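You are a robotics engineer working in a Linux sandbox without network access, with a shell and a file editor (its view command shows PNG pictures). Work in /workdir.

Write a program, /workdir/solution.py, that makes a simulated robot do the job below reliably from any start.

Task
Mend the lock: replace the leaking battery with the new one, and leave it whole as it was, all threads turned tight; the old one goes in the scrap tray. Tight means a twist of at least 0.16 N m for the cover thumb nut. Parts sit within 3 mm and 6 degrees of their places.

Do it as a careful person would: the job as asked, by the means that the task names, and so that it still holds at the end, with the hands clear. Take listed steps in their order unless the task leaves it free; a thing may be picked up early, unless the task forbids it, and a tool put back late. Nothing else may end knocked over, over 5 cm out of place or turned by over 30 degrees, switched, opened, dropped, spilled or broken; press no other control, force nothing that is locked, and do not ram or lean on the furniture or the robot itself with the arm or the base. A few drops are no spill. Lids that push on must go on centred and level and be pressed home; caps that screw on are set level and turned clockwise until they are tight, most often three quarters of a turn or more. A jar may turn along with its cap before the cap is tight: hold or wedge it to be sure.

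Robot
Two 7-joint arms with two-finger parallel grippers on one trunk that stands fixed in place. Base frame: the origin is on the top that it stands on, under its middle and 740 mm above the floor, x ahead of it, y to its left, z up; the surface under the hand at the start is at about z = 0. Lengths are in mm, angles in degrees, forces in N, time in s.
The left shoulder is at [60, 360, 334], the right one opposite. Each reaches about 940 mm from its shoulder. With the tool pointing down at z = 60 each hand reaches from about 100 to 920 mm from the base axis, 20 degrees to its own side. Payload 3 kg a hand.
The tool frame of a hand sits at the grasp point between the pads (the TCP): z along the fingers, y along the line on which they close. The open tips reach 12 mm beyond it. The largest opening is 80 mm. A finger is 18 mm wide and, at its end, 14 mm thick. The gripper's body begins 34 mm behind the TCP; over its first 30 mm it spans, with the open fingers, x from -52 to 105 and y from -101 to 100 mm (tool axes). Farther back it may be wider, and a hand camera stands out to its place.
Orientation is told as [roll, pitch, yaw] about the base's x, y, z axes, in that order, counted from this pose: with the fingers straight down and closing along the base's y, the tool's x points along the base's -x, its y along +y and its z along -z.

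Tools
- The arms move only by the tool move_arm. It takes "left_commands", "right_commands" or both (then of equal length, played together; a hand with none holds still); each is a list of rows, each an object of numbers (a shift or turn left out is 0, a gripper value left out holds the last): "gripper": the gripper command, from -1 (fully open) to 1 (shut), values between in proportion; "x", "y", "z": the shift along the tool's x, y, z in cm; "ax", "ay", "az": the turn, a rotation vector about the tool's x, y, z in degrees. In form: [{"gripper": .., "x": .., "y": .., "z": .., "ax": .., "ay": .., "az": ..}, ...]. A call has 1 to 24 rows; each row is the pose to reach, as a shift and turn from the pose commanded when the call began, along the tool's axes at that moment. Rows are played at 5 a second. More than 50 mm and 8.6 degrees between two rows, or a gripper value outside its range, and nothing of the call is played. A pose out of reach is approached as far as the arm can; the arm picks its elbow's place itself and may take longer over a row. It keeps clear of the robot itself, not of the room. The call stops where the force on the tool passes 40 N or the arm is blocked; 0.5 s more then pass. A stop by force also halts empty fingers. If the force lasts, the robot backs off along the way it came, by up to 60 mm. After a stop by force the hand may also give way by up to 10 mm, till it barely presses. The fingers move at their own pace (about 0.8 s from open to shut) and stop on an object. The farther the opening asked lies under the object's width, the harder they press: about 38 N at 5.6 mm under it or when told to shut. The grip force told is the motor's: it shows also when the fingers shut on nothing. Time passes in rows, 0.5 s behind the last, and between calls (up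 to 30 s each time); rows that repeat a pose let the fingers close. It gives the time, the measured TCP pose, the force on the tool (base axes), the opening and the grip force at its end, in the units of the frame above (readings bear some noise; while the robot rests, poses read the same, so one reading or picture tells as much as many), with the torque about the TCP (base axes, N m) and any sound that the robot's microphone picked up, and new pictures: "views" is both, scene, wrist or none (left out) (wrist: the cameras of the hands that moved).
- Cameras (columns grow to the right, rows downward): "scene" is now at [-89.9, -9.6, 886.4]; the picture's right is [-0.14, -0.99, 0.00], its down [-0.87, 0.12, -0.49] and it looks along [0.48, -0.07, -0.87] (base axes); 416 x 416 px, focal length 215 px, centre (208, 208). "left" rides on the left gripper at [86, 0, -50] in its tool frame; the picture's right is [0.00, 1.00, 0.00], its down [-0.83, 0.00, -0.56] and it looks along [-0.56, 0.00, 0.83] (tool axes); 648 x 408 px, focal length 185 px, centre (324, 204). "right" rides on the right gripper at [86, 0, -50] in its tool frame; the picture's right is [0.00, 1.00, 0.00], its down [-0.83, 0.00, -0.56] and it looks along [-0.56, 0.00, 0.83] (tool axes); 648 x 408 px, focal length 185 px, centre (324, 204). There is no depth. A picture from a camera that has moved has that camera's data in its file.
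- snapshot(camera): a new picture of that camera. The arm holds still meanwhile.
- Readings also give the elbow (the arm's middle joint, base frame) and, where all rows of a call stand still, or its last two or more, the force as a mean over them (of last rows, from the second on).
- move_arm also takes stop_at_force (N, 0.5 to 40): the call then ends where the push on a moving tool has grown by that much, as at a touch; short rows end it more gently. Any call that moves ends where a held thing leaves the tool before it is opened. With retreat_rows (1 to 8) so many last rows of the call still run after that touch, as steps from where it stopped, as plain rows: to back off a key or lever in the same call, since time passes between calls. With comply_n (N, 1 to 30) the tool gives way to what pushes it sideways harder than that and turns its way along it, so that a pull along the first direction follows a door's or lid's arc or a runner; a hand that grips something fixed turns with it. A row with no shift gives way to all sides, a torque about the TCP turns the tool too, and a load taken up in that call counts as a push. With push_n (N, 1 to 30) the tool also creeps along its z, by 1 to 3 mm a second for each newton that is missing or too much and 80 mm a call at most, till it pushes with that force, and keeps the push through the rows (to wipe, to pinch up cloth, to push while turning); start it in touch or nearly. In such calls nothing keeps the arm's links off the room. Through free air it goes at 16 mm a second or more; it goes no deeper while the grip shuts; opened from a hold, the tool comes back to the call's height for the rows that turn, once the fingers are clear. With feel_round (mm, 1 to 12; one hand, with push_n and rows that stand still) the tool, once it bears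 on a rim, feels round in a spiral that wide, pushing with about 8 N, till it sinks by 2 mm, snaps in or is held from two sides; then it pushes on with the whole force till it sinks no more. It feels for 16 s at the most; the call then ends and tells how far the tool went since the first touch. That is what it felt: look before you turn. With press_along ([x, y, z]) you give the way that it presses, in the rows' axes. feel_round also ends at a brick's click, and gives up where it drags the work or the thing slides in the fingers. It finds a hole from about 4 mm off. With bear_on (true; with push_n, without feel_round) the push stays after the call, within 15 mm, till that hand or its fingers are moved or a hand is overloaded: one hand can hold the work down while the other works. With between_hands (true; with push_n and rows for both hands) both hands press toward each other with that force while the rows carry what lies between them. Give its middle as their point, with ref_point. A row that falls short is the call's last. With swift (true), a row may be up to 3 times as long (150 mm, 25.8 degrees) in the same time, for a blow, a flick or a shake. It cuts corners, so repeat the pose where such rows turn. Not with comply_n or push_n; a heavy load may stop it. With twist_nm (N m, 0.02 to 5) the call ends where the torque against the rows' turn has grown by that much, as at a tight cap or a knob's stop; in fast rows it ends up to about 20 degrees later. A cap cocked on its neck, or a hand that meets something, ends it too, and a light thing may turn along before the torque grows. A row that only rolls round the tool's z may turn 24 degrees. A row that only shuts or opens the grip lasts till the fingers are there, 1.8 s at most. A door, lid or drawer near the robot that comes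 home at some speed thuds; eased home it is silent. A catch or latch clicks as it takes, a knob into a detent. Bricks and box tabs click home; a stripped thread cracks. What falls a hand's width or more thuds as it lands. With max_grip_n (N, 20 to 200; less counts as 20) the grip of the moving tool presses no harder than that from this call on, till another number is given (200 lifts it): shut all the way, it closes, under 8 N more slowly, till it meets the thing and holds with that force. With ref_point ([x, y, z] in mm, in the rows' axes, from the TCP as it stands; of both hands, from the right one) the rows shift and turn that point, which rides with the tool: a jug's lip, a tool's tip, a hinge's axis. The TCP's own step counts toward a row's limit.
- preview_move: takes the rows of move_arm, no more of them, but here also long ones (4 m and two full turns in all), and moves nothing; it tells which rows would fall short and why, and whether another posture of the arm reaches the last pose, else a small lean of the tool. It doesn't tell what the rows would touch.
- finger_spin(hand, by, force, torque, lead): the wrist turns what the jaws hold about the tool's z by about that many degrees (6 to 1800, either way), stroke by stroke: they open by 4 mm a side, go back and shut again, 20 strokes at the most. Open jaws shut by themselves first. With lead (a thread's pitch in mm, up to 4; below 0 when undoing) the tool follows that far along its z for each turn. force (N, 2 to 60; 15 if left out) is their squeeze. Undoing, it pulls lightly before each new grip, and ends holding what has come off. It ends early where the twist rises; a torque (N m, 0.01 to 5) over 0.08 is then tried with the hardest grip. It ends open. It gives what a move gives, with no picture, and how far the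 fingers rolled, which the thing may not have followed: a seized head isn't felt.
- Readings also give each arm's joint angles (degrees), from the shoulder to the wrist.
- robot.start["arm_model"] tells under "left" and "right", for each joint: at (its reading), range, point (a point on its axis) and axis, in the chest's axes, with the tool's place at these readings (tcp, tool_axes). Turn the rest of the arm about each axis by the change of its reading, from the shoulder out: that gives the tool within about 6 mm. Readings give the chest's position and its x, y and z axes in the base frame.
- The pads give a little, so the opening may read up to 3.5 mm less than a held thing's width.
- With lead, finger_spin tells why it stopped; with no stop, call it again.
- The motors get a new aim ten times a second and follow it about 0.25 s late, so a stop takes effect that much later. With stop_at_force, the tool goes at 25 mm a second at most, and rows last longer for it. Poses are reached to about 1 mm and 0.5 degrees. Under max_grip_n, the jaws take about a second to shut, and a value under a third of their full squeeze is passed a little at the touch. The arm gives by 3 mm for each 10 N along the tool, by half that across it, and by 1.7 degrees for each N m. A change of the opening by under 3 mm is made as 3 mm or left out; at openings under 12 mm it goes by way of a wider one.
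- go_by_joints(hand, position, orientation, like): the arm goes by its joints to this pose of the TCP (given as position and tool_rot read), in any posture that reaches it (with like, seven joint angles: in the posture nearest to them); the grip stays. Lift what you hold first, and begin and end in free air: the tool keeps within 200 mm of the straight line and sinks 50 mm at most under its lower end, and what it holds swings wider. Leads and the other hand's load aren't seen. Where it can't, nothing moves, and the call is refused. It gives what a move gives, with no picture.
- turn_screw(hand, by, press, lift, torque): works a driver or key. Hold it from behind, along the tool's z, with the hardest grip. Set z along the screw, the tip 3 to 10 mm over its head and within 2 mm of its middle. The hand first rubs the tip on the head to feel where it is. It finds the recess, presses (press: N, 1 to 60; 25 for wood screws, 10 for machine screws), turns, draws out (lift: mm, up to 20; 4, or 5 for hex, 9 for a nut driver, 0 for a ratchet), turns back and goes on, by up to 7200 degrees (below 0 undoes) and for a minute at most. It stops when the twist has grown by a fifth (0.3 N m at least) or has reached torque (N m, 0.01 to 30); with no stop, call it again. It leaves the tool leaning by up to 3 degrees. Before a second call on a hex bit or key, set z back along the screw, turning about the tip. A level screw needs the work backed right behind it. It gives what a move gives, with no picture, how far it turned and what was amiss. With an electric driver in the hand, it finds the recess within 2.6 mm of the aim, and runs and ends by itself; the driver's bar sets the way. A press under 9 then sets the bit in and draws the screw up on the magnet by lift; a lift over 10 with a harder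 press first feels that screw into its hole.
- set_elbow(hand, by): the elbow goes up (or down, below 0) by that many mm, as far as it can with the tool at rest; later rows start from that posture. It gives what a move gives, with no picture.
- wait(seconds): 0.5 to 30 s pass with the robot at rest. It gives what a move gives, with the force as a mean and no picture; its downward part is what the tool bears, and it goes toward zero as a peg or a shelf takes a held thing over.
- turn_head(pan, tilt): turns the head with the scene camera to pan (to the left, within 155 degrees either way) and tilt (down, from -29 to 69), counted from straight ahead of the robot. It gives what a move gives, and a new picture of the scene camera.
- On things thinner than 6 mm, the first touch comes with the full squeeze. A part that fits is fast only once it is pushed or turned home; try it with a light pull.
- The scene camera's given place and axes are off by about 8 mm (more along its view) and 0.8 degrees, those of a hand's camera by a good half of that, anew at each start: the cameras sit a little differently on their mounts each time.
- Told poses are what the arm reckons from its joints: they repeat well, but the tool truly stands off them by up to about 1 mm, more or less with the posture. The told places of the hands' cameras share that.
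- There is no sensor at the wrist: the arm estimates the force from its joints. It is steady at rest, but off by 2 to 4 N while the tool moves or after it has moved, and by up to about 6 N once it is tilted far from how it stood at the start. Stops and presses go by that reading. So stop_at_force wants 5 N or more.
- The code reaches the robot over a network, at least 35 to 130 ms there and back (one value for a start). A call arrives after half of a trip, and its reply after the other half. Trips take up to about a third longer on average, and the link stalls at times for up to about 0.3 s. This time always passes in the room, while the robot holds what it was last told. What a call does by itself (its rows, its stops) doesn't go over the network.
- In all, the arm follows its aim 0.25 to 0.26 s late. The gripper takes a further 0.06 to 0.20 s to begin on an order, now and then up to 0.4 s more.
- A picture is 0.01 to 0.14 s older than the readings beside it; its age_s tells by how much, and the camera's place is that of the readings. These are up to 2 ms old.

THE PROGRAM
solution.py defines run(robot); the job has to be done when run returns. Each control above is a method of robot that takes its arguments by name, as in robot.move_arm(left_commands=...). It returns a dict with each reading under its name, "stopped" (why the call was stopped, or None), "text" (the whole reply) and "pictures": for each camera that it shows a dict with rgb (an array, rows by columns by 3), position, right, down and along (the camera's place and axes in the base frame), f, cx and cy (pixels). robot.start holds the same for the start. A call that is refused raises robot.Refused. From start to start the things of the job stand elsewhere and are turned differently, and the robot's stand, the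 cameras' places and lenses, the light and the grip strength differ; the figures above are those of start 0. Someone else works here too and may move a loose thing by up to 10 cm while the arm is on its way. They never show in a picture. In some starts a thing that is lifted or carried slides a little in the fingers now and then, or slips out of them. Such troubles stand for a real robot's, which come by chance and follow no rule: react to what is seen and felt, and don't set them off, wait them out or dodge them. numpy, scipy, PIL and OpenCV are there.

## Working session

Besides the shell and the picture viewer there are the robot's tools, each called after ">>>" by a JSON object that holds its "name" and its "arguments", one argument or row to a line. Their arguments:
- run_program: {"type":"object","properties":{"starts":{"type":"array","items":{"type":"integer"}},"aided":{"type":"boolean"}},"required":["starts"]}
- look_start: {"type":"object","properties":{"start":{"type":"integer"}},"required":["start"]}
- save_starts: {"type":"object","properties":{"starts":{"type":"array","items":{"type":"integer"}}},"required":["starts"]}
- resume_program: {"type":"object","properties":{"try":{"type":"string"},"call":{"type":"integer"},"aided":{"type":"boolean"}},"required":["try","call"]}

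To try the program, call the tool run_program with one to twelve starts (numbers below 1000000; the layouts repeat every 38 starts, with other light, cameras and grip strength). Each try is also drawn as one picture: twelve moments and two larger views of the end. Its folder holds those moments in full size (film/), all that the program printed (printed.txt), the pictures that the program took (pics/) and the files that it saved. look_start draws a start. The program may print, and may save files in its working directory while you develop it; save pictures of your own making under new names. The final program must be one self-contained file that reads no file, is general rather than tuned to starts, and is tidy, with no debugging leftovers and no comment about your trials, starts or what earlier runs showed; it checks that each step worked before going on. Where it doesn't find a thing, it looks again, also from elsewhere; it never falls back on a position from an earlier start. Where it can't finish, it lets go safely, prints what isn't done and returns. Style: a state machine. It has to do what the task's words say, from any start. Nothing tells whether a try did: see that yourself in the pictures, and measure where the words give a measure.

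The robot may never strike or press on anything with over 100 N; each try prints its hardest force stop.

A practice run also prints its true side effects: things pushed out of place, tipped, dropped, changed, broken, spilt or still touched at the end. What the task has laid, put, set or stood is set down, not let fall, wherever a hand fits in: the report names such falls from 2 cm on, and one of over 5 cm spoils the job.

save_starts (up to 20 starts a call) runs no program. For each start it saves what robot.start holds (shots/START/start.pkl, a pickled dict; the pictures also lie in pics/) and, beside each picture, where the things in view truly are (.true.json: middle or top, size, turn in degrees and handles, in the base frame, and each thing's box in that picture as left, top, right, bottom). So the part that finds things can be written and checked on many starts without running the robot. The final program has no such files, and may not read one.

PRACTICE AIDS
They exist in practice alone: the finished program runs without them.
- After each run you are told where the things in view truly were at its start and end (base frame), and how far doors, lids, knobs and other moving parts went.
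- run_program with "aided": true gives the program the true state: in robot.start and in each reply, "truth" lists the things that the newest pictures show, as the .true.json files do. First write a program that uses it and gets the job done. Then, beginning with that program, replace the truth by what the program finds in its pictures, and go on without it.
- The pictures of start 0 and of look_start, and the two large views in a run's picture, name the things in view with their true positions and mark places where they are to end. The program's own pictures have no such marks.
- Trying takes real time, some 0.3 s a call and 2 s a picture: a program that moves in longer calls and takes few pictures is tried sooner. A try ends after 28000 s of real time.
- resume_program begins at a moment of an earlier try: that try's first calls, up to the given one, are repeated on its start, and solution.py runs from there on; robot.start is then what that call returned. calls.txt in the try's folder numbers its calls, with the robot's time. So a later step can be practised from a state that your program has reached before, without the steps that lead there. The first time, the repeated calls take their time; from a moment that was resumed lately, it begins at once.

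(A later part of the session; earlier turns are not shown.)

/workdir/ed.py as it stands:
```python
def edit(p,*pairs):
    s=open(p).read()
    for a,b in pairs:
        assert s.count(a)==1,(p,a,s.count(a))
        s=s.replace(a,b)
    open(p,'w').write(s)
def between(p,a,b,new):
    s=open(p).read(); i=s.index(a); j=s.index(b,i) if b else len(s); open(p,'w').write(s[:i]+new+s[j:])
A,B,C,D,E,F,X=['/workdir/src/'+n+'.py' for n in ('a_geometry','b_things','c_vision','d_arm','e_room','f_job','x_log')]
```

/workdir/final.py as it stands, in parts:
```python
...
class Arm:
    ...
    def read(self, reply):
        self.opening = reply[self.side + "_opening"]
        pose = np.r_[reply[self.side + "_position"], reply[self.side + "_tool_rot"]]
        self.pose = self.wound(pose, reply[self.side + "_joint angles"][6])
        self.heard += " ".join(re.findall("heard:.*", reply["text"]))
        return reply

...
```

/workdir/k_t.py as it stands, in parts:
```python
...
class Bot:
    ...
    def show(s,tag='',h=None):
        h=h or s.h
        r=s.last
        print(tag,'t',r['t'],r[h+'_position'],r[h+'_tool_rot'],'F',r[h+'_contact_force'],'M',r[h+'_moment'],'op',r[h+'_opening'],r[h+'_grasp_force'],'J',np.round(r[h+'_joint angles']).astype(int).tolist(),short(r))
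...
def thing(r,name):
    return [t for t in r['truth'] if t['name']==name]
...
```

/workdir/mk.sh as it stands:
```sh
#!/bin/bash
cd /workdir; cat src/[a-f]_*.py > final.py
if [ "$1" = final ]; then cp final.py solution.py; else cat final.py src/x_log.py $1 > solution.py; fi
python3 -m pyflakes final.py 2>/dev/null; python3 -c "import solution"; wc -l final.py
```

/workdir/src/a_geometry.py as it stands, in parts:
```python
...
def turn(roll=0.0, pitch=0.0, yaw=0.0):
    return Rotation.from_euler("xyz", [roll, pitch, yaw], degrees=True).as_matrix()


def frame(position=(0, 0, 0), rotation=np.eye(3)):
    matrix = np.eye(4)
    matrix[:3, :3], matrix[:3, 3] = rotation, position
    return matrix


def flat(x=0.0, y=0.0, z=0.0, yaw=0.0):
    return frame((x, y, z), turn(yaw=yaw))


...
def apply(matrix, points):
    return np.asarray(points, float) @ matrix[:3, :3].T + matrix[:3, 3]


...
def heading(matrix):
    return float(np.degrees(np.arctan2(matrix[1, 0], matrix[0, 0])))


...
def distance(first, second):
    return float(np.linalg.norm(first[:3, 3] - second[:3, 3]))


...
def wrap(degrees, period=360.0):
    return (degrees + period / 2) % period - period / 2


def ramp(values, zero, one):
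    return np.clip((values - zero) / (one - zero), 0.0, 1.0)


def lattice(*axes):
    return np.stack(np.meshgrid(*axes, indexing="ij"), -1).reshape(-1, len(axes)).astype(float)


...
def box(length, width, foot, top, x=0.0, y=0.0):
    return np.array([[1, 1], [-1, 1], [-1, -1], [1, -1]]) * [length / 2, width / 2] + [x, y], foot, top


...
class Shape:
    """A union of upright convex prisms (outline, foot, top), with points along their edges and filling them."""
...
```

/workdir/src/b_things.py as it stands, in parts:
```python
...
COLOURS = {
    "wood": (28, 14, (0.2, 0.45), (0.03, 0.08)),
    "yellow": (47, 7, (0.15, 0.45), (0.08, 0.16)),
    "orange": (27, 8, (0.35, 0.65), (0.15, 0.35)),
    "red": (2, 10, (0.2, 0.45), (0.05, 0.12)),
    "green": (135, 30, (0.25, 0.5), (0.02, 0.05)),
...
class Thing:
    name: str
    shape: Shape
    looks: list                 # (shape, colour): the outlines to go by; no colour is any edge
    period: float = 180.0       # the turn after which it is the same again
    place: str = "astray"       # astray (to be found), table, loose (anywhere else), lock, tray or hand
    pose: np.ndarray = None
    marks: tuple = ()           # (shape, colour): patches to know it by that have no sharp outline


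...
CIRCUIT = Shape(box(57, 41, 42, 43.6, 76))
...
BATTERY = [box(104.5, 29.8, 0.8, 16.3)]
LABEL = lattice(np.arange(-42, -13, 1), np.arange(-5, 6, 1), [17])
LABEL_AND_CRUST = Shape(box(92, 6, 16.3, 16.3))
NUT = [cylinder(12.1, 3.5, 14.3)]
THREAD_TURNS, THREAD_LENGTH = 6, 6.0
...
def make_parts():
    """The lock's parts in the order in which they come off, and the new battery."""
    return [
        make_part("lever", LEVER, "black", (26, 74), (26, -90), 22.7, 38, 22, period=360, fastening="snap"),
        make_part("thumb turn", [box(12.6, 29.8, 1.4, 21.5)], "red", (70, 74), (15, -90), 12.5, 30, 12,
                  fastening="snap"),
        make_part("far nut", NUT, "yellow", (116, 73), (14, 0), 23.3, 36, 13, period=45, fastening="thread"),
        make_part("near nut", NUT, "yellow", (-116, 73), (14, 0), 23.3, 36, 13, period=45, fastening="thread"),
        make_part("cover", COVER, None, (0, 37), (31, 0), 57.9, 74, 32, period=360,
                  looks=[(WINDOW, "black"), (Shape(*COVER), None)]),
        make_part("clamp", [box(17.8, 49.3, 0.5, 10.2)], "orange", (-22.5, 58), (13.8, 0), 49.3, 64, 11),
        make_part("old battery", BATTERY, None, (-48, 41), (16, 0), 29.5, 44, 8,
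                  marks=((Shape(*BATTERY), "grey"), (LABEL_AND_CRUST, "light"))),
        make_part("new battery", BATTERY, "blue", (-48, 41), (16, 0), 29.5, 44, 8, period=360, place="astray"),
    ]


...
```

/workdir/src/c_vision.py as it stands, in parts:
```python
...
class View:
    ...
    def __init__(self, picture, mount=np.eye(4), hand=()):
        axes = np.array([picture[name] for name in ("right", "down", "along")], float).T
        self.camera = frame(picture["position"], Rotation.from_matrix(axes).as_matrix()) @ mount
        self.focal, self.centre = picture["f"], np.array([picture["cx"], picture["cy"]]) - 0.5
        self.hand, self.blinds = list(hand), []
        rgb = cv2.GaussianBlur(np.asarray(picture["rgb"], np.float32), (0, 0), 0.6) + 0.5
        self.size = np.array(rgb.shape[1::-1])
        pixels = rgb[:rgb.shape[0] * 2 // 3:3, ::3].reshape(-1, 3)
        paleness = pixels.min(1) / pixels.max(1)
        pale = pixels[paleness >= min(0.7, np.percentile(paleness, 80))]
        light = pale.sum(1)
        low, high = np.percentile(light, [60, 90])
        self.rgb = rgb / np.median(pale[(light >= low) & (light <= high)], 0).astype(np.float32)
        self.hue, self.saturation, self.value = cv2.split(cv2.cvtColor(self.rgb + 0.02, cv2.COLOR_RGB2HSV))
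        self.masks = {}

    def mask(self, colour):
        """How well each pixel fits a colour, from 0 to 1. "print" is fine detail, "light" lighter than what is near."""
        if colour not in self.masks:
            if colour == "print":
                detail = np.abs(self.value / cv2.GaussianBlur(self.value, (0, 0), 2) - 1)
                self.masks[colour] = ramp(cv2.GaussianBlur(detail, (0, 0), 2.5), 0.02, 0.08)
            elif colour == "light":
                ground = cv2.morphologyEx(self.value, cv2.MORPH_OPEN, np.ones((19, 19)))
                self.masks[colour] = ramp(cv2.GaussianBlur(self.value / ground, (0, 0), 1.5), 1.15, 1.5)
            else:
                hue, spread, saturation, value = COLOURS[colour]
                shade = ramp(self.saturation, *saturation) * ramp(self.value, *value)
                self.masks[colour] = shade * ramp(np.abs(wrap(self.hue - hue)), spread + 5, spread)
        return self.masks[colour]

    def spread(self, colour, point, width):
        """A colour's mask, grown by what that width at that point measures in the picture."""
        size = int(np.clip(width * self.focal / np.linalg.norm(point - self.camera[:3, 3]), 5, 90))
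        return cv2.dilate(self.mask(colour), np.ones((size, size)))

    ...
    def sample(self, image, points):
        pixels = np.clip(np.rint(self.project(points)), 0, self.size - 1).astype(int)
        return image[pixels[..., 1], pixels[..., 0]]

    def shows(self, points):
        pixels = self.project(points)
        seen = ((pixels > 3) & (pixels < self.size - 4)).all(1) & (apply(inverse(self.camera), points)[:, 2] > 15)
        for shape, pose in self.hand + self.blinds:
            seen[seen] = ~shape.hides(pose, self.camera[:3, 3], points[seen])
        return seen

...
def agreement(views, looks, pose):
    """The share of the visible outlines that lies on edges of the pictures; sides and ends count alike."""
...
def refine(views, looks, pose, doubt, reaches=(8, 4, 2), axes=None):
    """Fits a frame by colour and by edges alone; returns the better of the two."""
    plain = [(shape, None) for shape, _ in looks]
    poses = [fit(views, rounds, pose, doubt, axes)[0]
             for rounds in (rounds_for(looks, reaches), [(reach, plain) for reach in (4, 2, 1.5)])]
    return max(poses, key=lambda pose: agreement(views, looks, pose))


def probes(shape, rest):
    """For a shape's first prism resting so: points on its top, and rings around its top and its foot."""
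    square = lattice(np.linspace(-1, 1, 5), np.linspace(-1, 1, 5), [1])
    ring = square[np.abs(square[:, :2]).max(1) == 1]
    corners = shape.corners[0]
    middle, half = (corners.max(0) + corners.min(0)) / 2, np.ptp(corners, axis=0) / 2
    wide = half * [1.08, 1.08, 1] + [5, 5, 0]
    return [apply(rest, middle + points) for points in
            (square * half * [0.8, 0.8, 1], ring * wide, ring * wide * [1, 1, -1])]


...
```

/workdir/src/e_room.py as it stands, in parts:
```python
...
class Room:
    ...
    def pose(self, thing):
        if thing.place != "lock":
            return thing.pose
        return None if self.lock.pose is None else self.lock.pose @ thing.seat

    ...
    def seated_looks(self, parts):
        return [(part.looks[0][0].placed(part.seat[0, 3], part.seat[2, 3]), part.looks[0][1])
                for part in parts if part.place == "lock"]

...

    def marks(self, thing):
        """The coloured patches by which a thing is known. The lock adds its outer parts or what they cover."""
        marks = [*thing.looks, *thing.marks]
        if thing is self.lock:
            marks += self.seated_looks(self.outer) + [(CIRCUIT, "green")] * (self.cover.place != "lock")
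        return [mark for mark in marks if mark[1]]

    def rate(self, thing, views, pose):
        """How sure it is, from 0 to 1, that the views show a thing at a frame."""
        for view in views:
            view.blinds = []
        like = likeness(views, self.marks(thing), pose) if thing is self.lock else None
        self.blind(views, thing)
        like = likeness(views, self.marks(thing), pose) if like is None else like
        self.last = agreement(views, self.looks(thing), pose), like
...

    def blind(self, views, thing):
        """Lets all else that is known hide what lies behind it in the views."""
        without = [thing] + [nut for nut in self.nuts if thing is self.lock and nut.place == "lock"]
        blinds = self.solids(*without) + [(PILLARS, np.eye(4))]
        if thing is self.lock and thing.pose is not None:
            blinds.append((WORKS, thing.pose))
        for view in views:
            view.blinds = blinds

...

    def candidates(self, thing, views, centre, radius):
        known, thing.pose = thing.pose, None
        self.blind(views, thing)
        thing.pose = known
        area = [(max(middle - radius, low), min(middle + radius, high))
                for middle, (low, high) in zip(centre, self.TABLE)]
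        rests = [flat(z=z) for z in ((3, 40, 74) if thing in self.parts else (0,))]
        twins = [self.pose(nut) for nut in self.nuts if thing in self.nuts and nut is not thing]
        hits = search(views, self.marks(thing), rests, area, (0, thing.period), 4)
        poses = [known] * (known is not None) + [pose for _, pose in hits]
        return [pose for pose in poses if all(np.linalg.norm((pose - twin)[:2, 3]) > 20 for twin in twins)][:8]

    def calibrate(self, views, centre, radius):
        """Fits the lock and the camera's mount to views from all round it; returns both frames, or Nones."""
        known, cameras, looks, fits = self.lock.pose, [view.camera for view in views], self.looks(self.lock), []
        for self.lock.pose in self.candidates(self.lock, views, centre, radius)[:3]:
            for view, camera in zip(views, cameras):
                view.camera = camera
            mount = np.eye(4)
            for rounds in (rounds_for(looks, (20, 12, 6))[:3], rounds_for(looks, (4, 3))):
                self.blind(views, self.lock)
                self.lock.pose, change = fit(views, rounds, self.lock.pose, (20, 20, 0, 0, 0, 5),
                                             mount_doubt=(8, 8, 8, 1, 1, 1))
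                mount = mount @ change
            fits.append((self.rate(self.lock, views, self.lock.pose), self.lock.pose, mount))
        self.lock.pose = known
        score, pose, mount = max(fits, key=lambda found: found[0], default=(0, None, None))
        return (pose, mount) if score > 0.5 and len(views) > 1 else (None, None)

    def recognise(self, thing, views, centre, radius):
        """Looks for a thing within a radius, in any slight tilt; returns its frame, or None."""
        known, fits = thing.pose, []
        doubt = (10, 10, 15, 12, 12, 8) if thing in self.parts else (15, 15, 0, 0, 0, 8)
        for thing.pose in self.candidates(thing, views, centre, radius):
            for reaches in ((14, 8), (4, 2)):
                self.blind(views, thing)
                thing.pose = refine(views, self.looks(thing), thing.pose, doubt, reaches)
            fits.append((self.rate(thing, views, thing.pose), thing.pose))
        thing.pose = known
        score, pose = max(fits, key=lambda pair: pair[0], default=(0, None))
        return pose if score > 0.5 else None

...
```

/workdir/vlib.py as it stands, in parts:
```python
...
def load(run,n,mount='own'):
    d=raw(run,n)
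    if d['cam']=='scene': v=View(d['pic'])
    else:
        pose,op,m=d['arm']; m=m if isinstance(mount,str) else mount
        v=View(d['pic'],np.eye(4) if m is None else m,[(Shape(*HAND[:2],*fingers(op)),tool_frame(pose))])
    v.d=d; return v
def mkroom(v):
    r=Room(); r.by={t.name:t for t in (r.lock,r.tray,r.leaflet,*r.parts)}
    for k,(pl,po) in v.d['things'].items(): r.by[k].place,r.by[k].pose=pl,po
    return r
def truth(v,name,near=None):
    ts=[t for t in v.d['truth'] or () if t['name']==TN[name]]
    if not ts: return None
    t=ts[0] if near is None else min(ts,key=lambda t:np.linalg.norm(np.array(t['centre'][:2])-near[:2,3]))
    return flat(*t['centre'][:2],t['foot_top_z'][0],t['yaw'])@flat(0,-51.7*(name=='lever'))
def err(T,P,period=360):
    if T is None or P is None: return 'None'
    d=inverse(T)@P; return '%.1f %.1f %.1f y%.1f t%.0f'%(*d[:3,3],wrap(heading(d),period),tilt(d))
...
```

View /workdir/v/a.png

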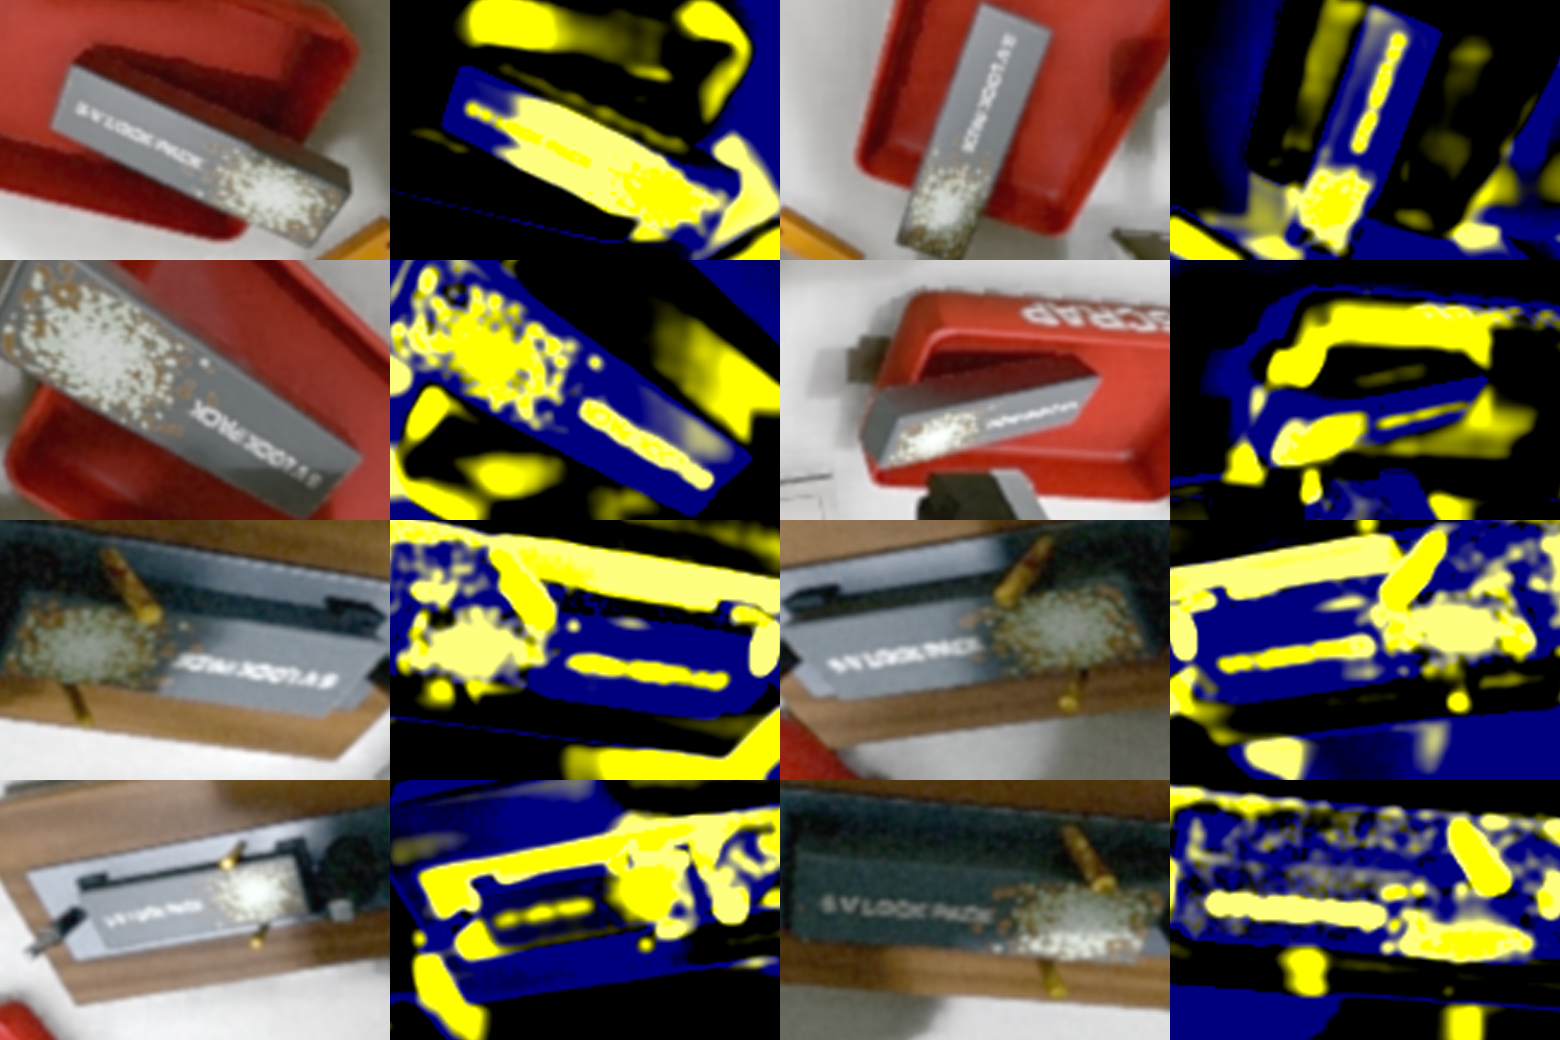

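```bash
cd /workdir && cat > t2.py <<'E'
exec(open('vlib.py').read())
TOP=lattice(np.arange(-48,49,2.),np.arange(-11,11.1,2),[16.3])
def tmpl(p): x,y=p[:,0],p[:,1]; return .6*((abs(y)<2.6)&(abs(x+20)<25))+np.exp(-((x-28)/14)**2-(y/8)**2)
def ncc(vs,P):
    best=[]
    for yaw in (0,180):
        pts=apply(P@flat(yaw=yaw),TOP); out=[]
        for v in vs:
            seen=v.shows(pts); val=np.log(v.sample(cv2.GaussianBlur(v.value,(0,0),1),pts)); hs=[]
            for half in (TOP[:,0]<6,TOP[:,0]>=6):
                k=half&seen
                if k.sum()>100: hs.append(np.corrcoef(val[k],tmpl(TOP)[k])[0,1])
            if hs: out.append(np.mean(hs))
        best.append(np.mean(out or 0))
    return max(best)
def go(a):
    run,ns,name,rad=a
    vs=[load(run,n) for n in ns]; r=mkroom(vs[0]); th=r.by[name]; T=next((t for t in (truth(v,name) for v in vs) if t is not None),None)
    L=next((t for t in (truth(v,'lock') for v in vs) if t is not None),None)
    if L is not None and abs(wrap(heading(L)-heading(r.lock.pose)))>90: r.lock.pose=r.lock.pose@flat(yaw=180)
    th.looks=th.looks+[(Shape(box(104.5,29.8,16.3,16.3)),None)]
    th.place='astray'; th.pose=r.lock.pose@th.seat if '14' in run else None; out=[]; rate=r.rate
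    def spy(t,v,p): s=rate(t,v,p); n=ncc(v,p); out.append((n,'%.2f/%.2f/%.2f'%(*r.last,n)+('*' if T is not None and np.linalg.norm((p-T)[:2,3])<9 else ''))); return n
    r.rate=spy; t0=time.time(); c=vs[0].d['arm'][0][:2]
    P=r.recognise(th,vs,c,rad)
    return f'{run[3:]} {ns[0]} {name}: {err(T,P,th.period)} | '+' '.join(o[1] for o in sorted(out)[::-1][:5])+' %.0fs'%(time.time()-t0)
def R(n): return (n-2,n-1,n)
jobs=[('018_start7',R(n),'old battery',r) for n,r in ((51,150),(54,320),(57,150),(61,150),(44,150))]+[('018_start14',R(n),'old battery',r) for n,r in ((68,150),(71,320),(74,320),(77,150),(81,150),(87,150))]
from multiprocessing import Pool
for l in Pool(2).map(go,jobs,1): print(l)
E
OMP_NUM_THREADS=1 OPENBLAS_NUM_THREADS=1 python3 t2.py
```

```text
_start7 49 old battery: None | 0.45/0.39/0.30* 0.24/0.24/0.12 0.29/0.33/0.02 0.29/0.24/0.01 0.32/0.33/-0.01 13s
_start7 52 old battery: None | 0.45/0.15/0.17 0.33/0.19/0.10 0.19/0.30/0.04 0.26/0.13/0.03 0.49/0.24/0.00 16s
_start7 55 old battery: None | 0.20/0.14/0.21 0.26/0.13/0.16 0.17/0.18/0.13 0.25/0.14/0.09 0.27/0.29/0.03 12s
_start7 59 old battery: None | 0.17/0.26/0.25 0.47/0.26/0.13 0.20/0.42/0.10 0.16/0.26/0.04 0.18/0.27/0.02 12s
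_start7 42 old battery: 0.7 0.1 -0.6 y-1.3 t1 | 0.90/0.51/0.70* 0.29/0.40/0.13 0.52/0.43/0.08 0.19/0.21/0.08 0.22/0.29/-0.01 11s
_start14 66 old battery: -0.9 3.0 -0.3 y-1.6 t0 | 0.70/0.37/0.53* 0.25/0.21/0.19 0.21/0.15/0.15 0.40/0.42/0.12 0.26/0.26/0.06 13s
_start14 69 old battery: -1.2 0.5 3.7 y-2.9 t8 | 0.61/0.19/0.56* 0.50/0.44/0.16 0.34/0.44/0.11 0.37/0.36/0.06 0.27/0.37/0.06 17s
_start14 72 old battery: -2.3 3.7 -1.1 y-1.6 t1 | 0.71/0.10/0.81* 0.50/0.20/0.28 0.50/0.11/0.20 0.39/0.25/0.17 0.30/0.40/0.04 18s
_start14 75 old battery: 0.4 -0.9 -0.5 y-1.6 t1 | 0.67/0.48/0.65* 0.35/0.08/0.17 0.42/0.59/0.16 0.23/0.22/0.05 0.27/-0.02/0.04 11s
_start14 79 old battery: 0.5 0.2 -0.4 y-1.5 t0 | 0.80/0.37/0.63* 0.36/0.63/0.34 0.53/0.41/0.29 0.33/0.43/0.19 0.16/0.24/0.08 12s
_start14 85 old battery: 0.5 0.1 -0.3 y-1.5 t1 | 0.78/0.37/0.62* 0.27/0.30/0.24 0.21/0.23/0.21 0.51/0.53/0.21 0.29/0.16/0.17 11s
```

```bash
cd /workdir && python3 - <<'E'
s=open('t2.py').read()
s=s.replace("run,ns,name,rad=a","run,ns,name,rad,var=a")
s=s.replace("    th.looks=th.looks+[(Shape(box(104.5,29.8,16.3,16.3)),None)]\n","""    th.looks=[(th.shape,'grey'),(Shape(box(104.5,29.8,16.3,16.3)),None)]; th.marks=((LABEL_AND_CRUST,'light'),)
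    global search
    s0=search
    if var: search=lambda v,m,rests,*a: s0(v,m,[flat(z=3),flat(z=40)]+[frame((0,0,z),turn(pitch=p)) for z in (20,) for p in (-18,18)],*a)
""").replace("    return f'","    search=s0\n    return f'").replace("if '14' in run else None","if 0 else None")
s=s.replace("from multi","jobs=[j+(v,) for j in jobs[:2]+jobs[4:10] for v in (0,1)]\nfrom multi").replace("[::-1][:5]","[::-1][:3]")
open('t2.py','w').write(s)
E
OMP_NUM_THREADS=1 OPENBLAS_NUM_THREADS=1 python3 t2.py
```

```text
_start7 49 old battery: None | 0.51/0.47/0.33* 0.47/0.46/0.31 0.28/0.36/0.25 11s
_start7 49 old battery: 1.7 -0.8 16.7 y-1.3 t18 | 0.88/0.61/0.74* 0.51/0.47/0.33* 0.44/0.40/0.28 13s
_start7 52 old battery: None | 0.37/0.15/0.20 0.26/0.03/0.18 0.54/0.20/0.09 14s
_start7 52 old battery: 3.0 1.7 16.5 y-1.1 t18 | 0.93/0.49/0.77* 0.36/0.44/0.21 0.37/0.15/0.20 11s
_start7 42 old battery: 0.7 0.0 -0.6 y-1.4 t1 | 0.89/0.51/0.70* 0.35/0.29/0.28 0.25/0.37/0.21 9s
_start7 42 old battery: 0.7 0.0 -0.6 y-1.4 t1 | 0.89/0.51/0.70* 0.32/0.31/0.40 0.35/0.29/0.28 9s
_start14 66 old battery: None | 0.29/0.29/0.21 0.34/0.26/0.14 0.24/0.14/0.08 8s
_start14 66 old battery: None | 0.29/0.29/0.21 0.27/0.28/0.08 0.26/0.25/0.05 12s
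_start14 69 old battery: None | 0.31/0.35/0.18 0.29/0.38/0.17 0.50/0.44/0.16 12s
_start14 69 old battery: None | 0.42/0.33/0.08 0.37/0.08/0.03 0.42/0.21/0.02 18s
_start14 72 old battery: None | 0.58/0.18/0.37 0.29/0.33/0.21 0.50/0.10/0.20 13s
_start14 72 old battery: None | 0.58/0.18/0.37 0.29/0.33/0.21 0.38/0.42/0.07 14s
_start14 75 old battery: None | 0.21/0.17/0.13 0.47/0.27/0.12 0.29/0.25/0.11 8s
_start14 75 old battery: None | 0.26/-0.00/0.14 0.18/0.21/0.13 0.29/0.25/0.11 9s
_start14 79 old battery: None | 0.53/0.48/0.21 0.16/0.29/0.15 0.29/0.38/0.12 11s
_start14 79 old battery: None | 0.53/0.48/0.21 0.29/0.38/0.12 0.20/0.20/-0.00 10s
```

```bash
cd /workdir && python3 - <<'E'
exec(open('ed.py').read())
edit(B,("    marks: tuple = ()           # (shape, colour): patches to know it by that have no sharp outline\n",""),
 ("LABEL_AND_CRUST = Shape(box(92, 6, 16.3, 16.3))\n","BATTERY_TOP = Shape(box(104.5, 29.8, 16.3, 16.3))\n"),
 ('''44, 8,
                  marks=((Shape(*BATTERY), "grey"), (LABEL_AND_CRUST, "light"))),''','''44, 8, period=360,
                  looks=[(Shape(*BATTERY), "grey"), (BATTERY_TOP, None)]),'''))
between(C,"    def mask(self","    def spread",'''    def mask(self, colour):
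        """How well each pixel fits a named colour, from 0 to 1; "print" is fine detail of any colour."""
        if colour == "print" and colour not in self.masks:
            smooth = cv2.GaussianBlur(self.value, (0, 0), 2)
            self.masks[colour] = ramp(cv2.GaussianBlur(np.abs(self.value / smooth - 1), (0, 0), 2.5), 0.02, 0.08)
        if colour not in self.masks:
            hue, spread, saturation, value = COLOURS[colour]
            shade = ramp(self.saturation, *saturation) * ramp(self.value, *value)
            self.masks[colour] = shade * ramp(np.abs(wrap(self.hue - hue)), spread + 5, spread)
        return self.masks[colour]

''')
edit(C,("        self.masks = {}\n","        self.brightness, self.masks = np.log(cv2.GaussianBlur(self.value, (0, 0), 1)), {}\n"))
between(C,"def probes(",None,'''def average(values, weights):
    return (values * weights).sum(-1) / np.maximum(weights.sum(-1), 1e-9)


class Patch:
    """The top of a shape's first prism, known by its colour. Its points: the top, rings around top and foot."""

    def __init__(self, shape, colour):
        square = lattice(np.linspace(-1, 1, 5), np.linspace(-1, 1, 5), [1])
        corners, self.colour = shape.corners[0], colour
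        middle, half = (corners.max(0) + corners.min(0)) / 2, np.ptp(corners, axis=0) / 2
        ring = square[np.abs(square[:, :2]).max(1) == 1] * (half * [1.08, 1.08, 1] + [5, 5, 0])
        self.points = middle + np.r_[square * half * [0.8, 0.8, 1], ring, ring * [1, 1, -1]]
        self.top = self.points[:25]

    def score(self, view, points, seen):
        """How much more the top shows the colour than what is around it."""
        top, high, low = np.split(view.sample(view.mask(self.colour), points), [25, 41], -1)
        return average(top, seen[:25]) - average(np.minimum(high, low), seen[25:41])


class Crust:
    """The grey top of the leaking battery, known by its white label and the pale crust at the other end."""
    colour = "grey"
    points = top = lattice(np.linspace(-46, 46, 14), np.linspace(-10.5, 10.5, 7), [16.3])

    def score(self, view, points, seen):
        """How far the brightness follows that pattern, beyond what chance gives."""
        (x, y, _), values, total = self.top.T, view.sample(view.brightness, points), 0
        pattern = np.exp(-np.minimum(((x + 20) / 26) ** 8 + (y / 3.5) ** 2, ((x - 28) / 14) ** 2 + (y / 8) ** 2))
        for end in (seen & (x < 6), seen & (x > 6)):
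            first, second = (each - average(each, end)[..., None] for each in (values, pattern))
            total += average(first * second, end) / np.sqrt(average(first ** 2, end) * average(second ** 2, end) + 1e-4)
        return (total / 2 - 0.2) * ramp(average(view.sample(view.mask(self.colour), points), seen), 0, 0.3)


def likeness(views, marks, poses):
    """For frames close to the first one: how well the marks that are visible show."""
    scores = []
    for mark, view in itertools.product(marks, views):
        points = mark.points @ poses[:, :3, :3].transpose(0, 2, 1) + poses[:, None, :3, 3]
        seen = view.shows(points[0])
        scores.append((mark.score(view, points, seen), seen[:len(mark.top)].mean()))
    return average(*map(np.transpose, zip(*scores)))


def climb(views, marks, pose, doubt):
    """Moves a frame by random steps that get smaller to where the marks show best; returns (score, frame)."""
    chance = np.random.default_rng(0)
    for size in (1, 1, 0.6, 0.6, 0.3, 0.3):
        steps = chance.normal(size=(150, 6)) * np.multiply(doubt, size) * (np.arange(150) > 0)[:, None]
        poses = np.repeat(pose[None], len(steps), 0)
        poses[:, :3, :3] = Rotation.from_rotvec(steps[:, 3:], degrees=True).as_matrix() @ pose[:3, :3]
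        poses[:, :3, 3] += steps[:, :3]
        scores = likeness(views, marks, poses)
        pose = poses[np.argmax(scores)]
    return scores.max(), pose


def search(views, marks, rests, area, yaws, count=3):
    """Tries a thing at all places of the area (x and y range) and at all yaws; returns the best (score, frame)."""
    best = []
    for rest in rests:
        top = apply(rest, marks[0].top)
        anchor, sides = top.mean(0), np.ptp(top[:, :2], axis=0)
        spots = lattice(*(np.arange(*span, np.clip(sides.min() / 5, 5, 14)) for span in area), [anchor[2]])
        seen = np.array([view.shows(spots) for view in views])
        near = np.array([view.sample(view.spread(marks[0].colour, spots.mean(0), sides.min()), spots) for view in views])
        turns = np.arange(*yaws, np.clip(900 / sides.max(), 6, 20))
        pairs = lattice(np.flatnonzero((seen & (near > 0.5)).any(0)), range(len(turns))).astype(int)
        rotations, scores = np.array([turn(yaw=yaw).T for yaw in turns]), np.zeros(len(pairs))
        for mark in marks:
            offsets, whole = (apply(rest, mark.points) - anchor) @ rotations, np.ones(len(mark.points), bool)
            for batch in np.array_split(np.arange(len(pairs)), len(pairs) // 4000 + 1):
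                rows, columns = pairs[batch].T
                for view, share in zip(views, seen / (seen.sum(0) + 0.3 * (len(views) - seen.sum(0)))):
                    scores[batch] += share[rows] * mark.score(view, spots[rows, None] + offsets[columns], whole)
            kept = np.argsort(-scores)[:6000]
            pairs, scores = pairs[kept], scores[kept]
        for _ in range(count):
            if not len(scores) or scores[0] < 0.1 * len(marks):
                break
            places, angles = spots[pairs[:, 0]], turns[pairs[:, 1]]
            best.append((scores[0] / len(marks), flat(*places[0], angles[0]) @ frame(-anchor) @ rest))
            kept = np.linalg.norm(places - places[0], axis=1) > sides.max() / 2
            kept |= np.abs(wrap(angles - angles[0], yaws[1] - yaws[0])) > 50
            pairs, scores = pairs[kept], scores[kept]
    return sorted(best, key=lambda pair: -pair[0])
''')
between(E,"    def marks(self","    def blind",'''    def marks(self, thing):
        """The patches by which a thing is known. The lock adds its outer parts or what they cover."""
        looks = thing.looks
        if thing is self.lock:
            looks = looks + self.seated_looks(self.outer) + [(CIRCUIT, "green")] * (self.cover.place != "lock")
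        return [Crust()] if thing is self.old else [Patch(shape, colour) for shape, colour in looks if colour]

    def rate(self, thing, views, pose):
        """How sure it is, from 0 to 1, that the views show a thing at a frame."""
        self.blind(views, thing)
        self.last = agreement(views, self.looks(thing), pose), likeness(views, self.marks(thing), pose[None])[0]
        return self.last[0] * ramp(self.last[1], 0.0, 0.3)

''')
between(E,"    def candidates","    def calibrate",'''    def candidates(self, thing, views, centre, radius):
        """The most likely frames of a thing, its last one among them."""
        known, thing.pose, marks = thing.pose, None, self.marks(thing)
        self.blind(views, thing)
        thing.pose = known
        area = [(max(middle - radius, low), min(middle + radius, high))
                for middle, (low, high) in zip(centre, self.TABLE)]
        rests = [flat(z=z) for z in ((3, 22, 42, 72) if thing in self.parts else (0,))]
        poses = [pose for _, pose in search(views, marks, rests, area, (0, thing.period), 4)]
        if thing in self.parts:
            hits = [climb(views, marks, pose, (4, 4, 5, 7, 7, 4)) for pose in poses]
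            poses = [pose for _, pose in sorted(hits, key=lambda pair: -pair[0])] + [self.lock.pose @ thing.seat]
            poses = poses[-1:] + poses[:-1]
        chosen = []
        for pose in [known] * (known is not None) + poses:
            twins = [self.pose(nut) for nut in self.nuts if thing in self.nuts and nut is not thing]
            if all(distance(pose, twin) > 15 for twin in twins):
                chosen.append(pose)
        return chosen

''')
edit(E,("for thing.pose in self.candidates(thing, views, centre, radius):\n            for reaches in ((14, 8), (4, 2)):\n                self.blind(views, thing)\n                thing.pose = refine(views, self.looks(thing), thing.pose, doubt, reaches)\n",
 "for thing.pose in self.candidates(thing, views, centre, radius)[:7]:\n            for reaches in ((12, 8), (4, 2)):\n                self.blind(views, thing)\n                thing.pose = refine(views, self.looks(thing), thing.pose, doubt, reaches)\n"))
E
./mk.sh; cat > t2.py <<'E'
exec(open('vlib.py').read())
def go(a):
    run,ns,name,rad=a
    vs=[load(run,n) for n in ns]; r=mkroom(vs[0]); th=r.by[name]; T=next((t for t in (truth(v,name) for v in vs) if t is not None),None)
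    L=next((t for t in (truth(v,'lock') for v in vs) if t is not None),None)
    if L is not None and abs(wrap(heading(L)-heading(r.lock.pose)))>90: r.lock.pose=r.lock.pose@flat(yaw=180)
    if th is r.old: th.seat=flat(500)
    th.place='astray'; th.pose=None; out=[]; rate=r.rate
    def spy(t,v,p): s=rate(t,v,p); out.append((s,'%.2f/%.2f'%r.last+('*' if T is not None and np.linalg.norm((p-T)[:2,3])<5 else ''))); return s
    r.rate=spy; t0=time.time(); c=vs[0].d['arm'][0][:2]
    P=r.calibrate(vs,c,rad)[0] if vs[0].d['arm'][2] is None else r.recognise(th,vs,c,rad)
    return f'{run[3:]} {ns[0]} {name}: {err(T,P,th.period)} | '+' '.join(o[1] for o in sorted(out)[::-1][:6])+' %.0fs'%(time.time()-t0)
def R(n): return (n-2,n-1,n)
jobs=[('018_start0',R(n),'lock',150) for n in (4,38)]+[('018_start14',R(64),'lock',150)]
jobs+=[('018_start7',R(n),'old battery',r) for n,r in ((51,150),(54,320),(57,150),(44,150))]+[('018_start14',R(n),'old battery',r) for n,r in ((68,150),(71,320),(74,320),(77,150),(81,150),(87,150))]
jobs+=[('018_start14',R(n),'scrap tray',200) for n in (7,)]+[('018_start7',R(28),'cover',150),('018_start0',R(59),'new battery',150)]
jobs+=[('018_start7',R(44),n,250) for n in ('lever','thumb turn','near nut','far nut','clamp')]
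from multiprocessing import Pool
for l in Pool(2).map(go,jobs,1): print(l)
E
OMP_NUM_THREADS=1 OPENBLAS_NUM_THREADS=1 python3 t2.py
```

```text
1351 final.py
_start0 2 lock: 0.2 -0.0 0.0 y0.1 t0 | 0.93/0.85* 0.91/0.41* 0.30/0.13 2s
_start0 36 lock: 1.1 -0.4 0.0 y-0.2 t0 | 0.90/0.95* 0.23/0.63 0.08/0.18 2s
_start14 62 lock: 0.0 -0.1 0.0 y0.0 t0 | 0.91/0.93* 0.45/0.49 0.34/0.41 1s
_start7 49 old battery: 1.7 -0.8 16.7 y-1.3 t18 | 0.88/0.57* 0.88/0.25* 0.37/0.32 0.37/0.27 0.70/-0.21 0.56/0.00 21s
_start7 52 old battery: None | 0.45/0.23* 0.45/0.15 0.49/0.09 0.56/0.00 0.54/-0.02 0.44/-0.37 62s
_start7 55 old battery: None | 0.34/0.09 0.16/0.00 0.41/-0.00 0.34/-0.07 0.31/-0.16 0.30/-0.07 26s
_start7 42 old battery: 0.7 0.0 -0.6 y-1.4 t1 | 0.90/0.53* 0.46/0.36 0.26/0.31 0.59/-0.16 0.54/-0.30 0.40/-0.11 24s
_start14 66 old battery: -0.9 3.0 -0.3 y-1.6 t0 | 0.71/0.39* 0.63/0.18 0.15/0.19 0.62/0.00 0.23/0.00 0.78/-0.45 34s
_start14 69 old battery: 2.5 3.1 3.9 y-1.9 t3 | 0.66/0.32* 0.57/0.28 0.45/0.12 0.23/0.01 0.61/-0.14 0.33/-0.08 66s
_start14 72 old battery: -2.3 3.7 -1.1 y-1.6 t1 | 0.70/0.49* 0.30/0.18 0.65/-0.06 0.51/-0.02 0.39/-0.17 0.37/-0.49 69s
_start14 75 old battery: 0.3 -0.9 -0.5 y-1.6 t1 | 0.68/0.43* 0.68/0.15* 0.33/0.24 0.87/-0.57 0.41/-0.05 0.34/-0.04 35s
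_start14 79 old battery: 0.5 0.2 -0.4 y-1.5 t0 | 0.80/0.45* 0.28/0.29 0.51/0.13 0.30/0.05 0.86/-0.35 0.35/-0.08 36s
_start14 85 old battery: 0.5 0.1 -0.3 y-1.5 t1 | 0.79/0.46* 0.78/0.17* 0.87/-0.46 0.45/-0.23 0.36/-0.05 0.36/-0.04 34s
_start14 5 scrap tray: -3.2 -0.9 0.0 y-1.6 t0 | 0.85/1.00* 0.27/0.65 0.19/0.55* 0.16/0.64* 3s
_start7 26 cover: -1.5 4.4 16.6 y-0.9 t17 | 0.94/0.90* 0.93/0.90* 0.93/0.90* 0.61/0.90 0.61/0.90 0.61/0.90 10s
_start0 57 new battery: -0.2 0.6 0.5 y-0.3 t1 | 0.84/0.90* 0.84/0.90* 0.83/0.90* 0.83/0.90* 0.83/0.90* 0.43/0.63 6s
_start7 42 lever: 5.2 99.9 -0.1 y178.3 t2 | 0.75/0.74 0.74/0.71 0.74/0.75 0.73/0.76 0.37/0.72 0.37/0.64 13s
_start7 42 thumb turn: 3.0 0.5 -1.8 y-1.6 t4 | 0.88/1.00* 0.88/1.00* 0.48/0.63 0.40/0.56 0.34/0.62 0.31/0.58 4s
_start7 42 near nut: -73.8 119.0 -0.3 y19.1 t1 | 0.97/0.82 0.96/0.83 0.94/0.84 0.94/0.86 0.22/0.44 0.19/0.55 3s
_start7 42 far nut: -2.0 0.4 0.1 y-17.8 t3 | 0.90/0.90* 0.89/0.92* 0.88/0.88* 0.87/0.88* 0.22/0.44 0.19/0.55 3s
_start7 42 clamp: -0.4 -3.9 -0.9 y3.5 t6 | 1.00/0.97* 0.99/0.98* 0.99/0.98* 0.99/0.98* 0.67/0.18 0.39/0.65 4s
```

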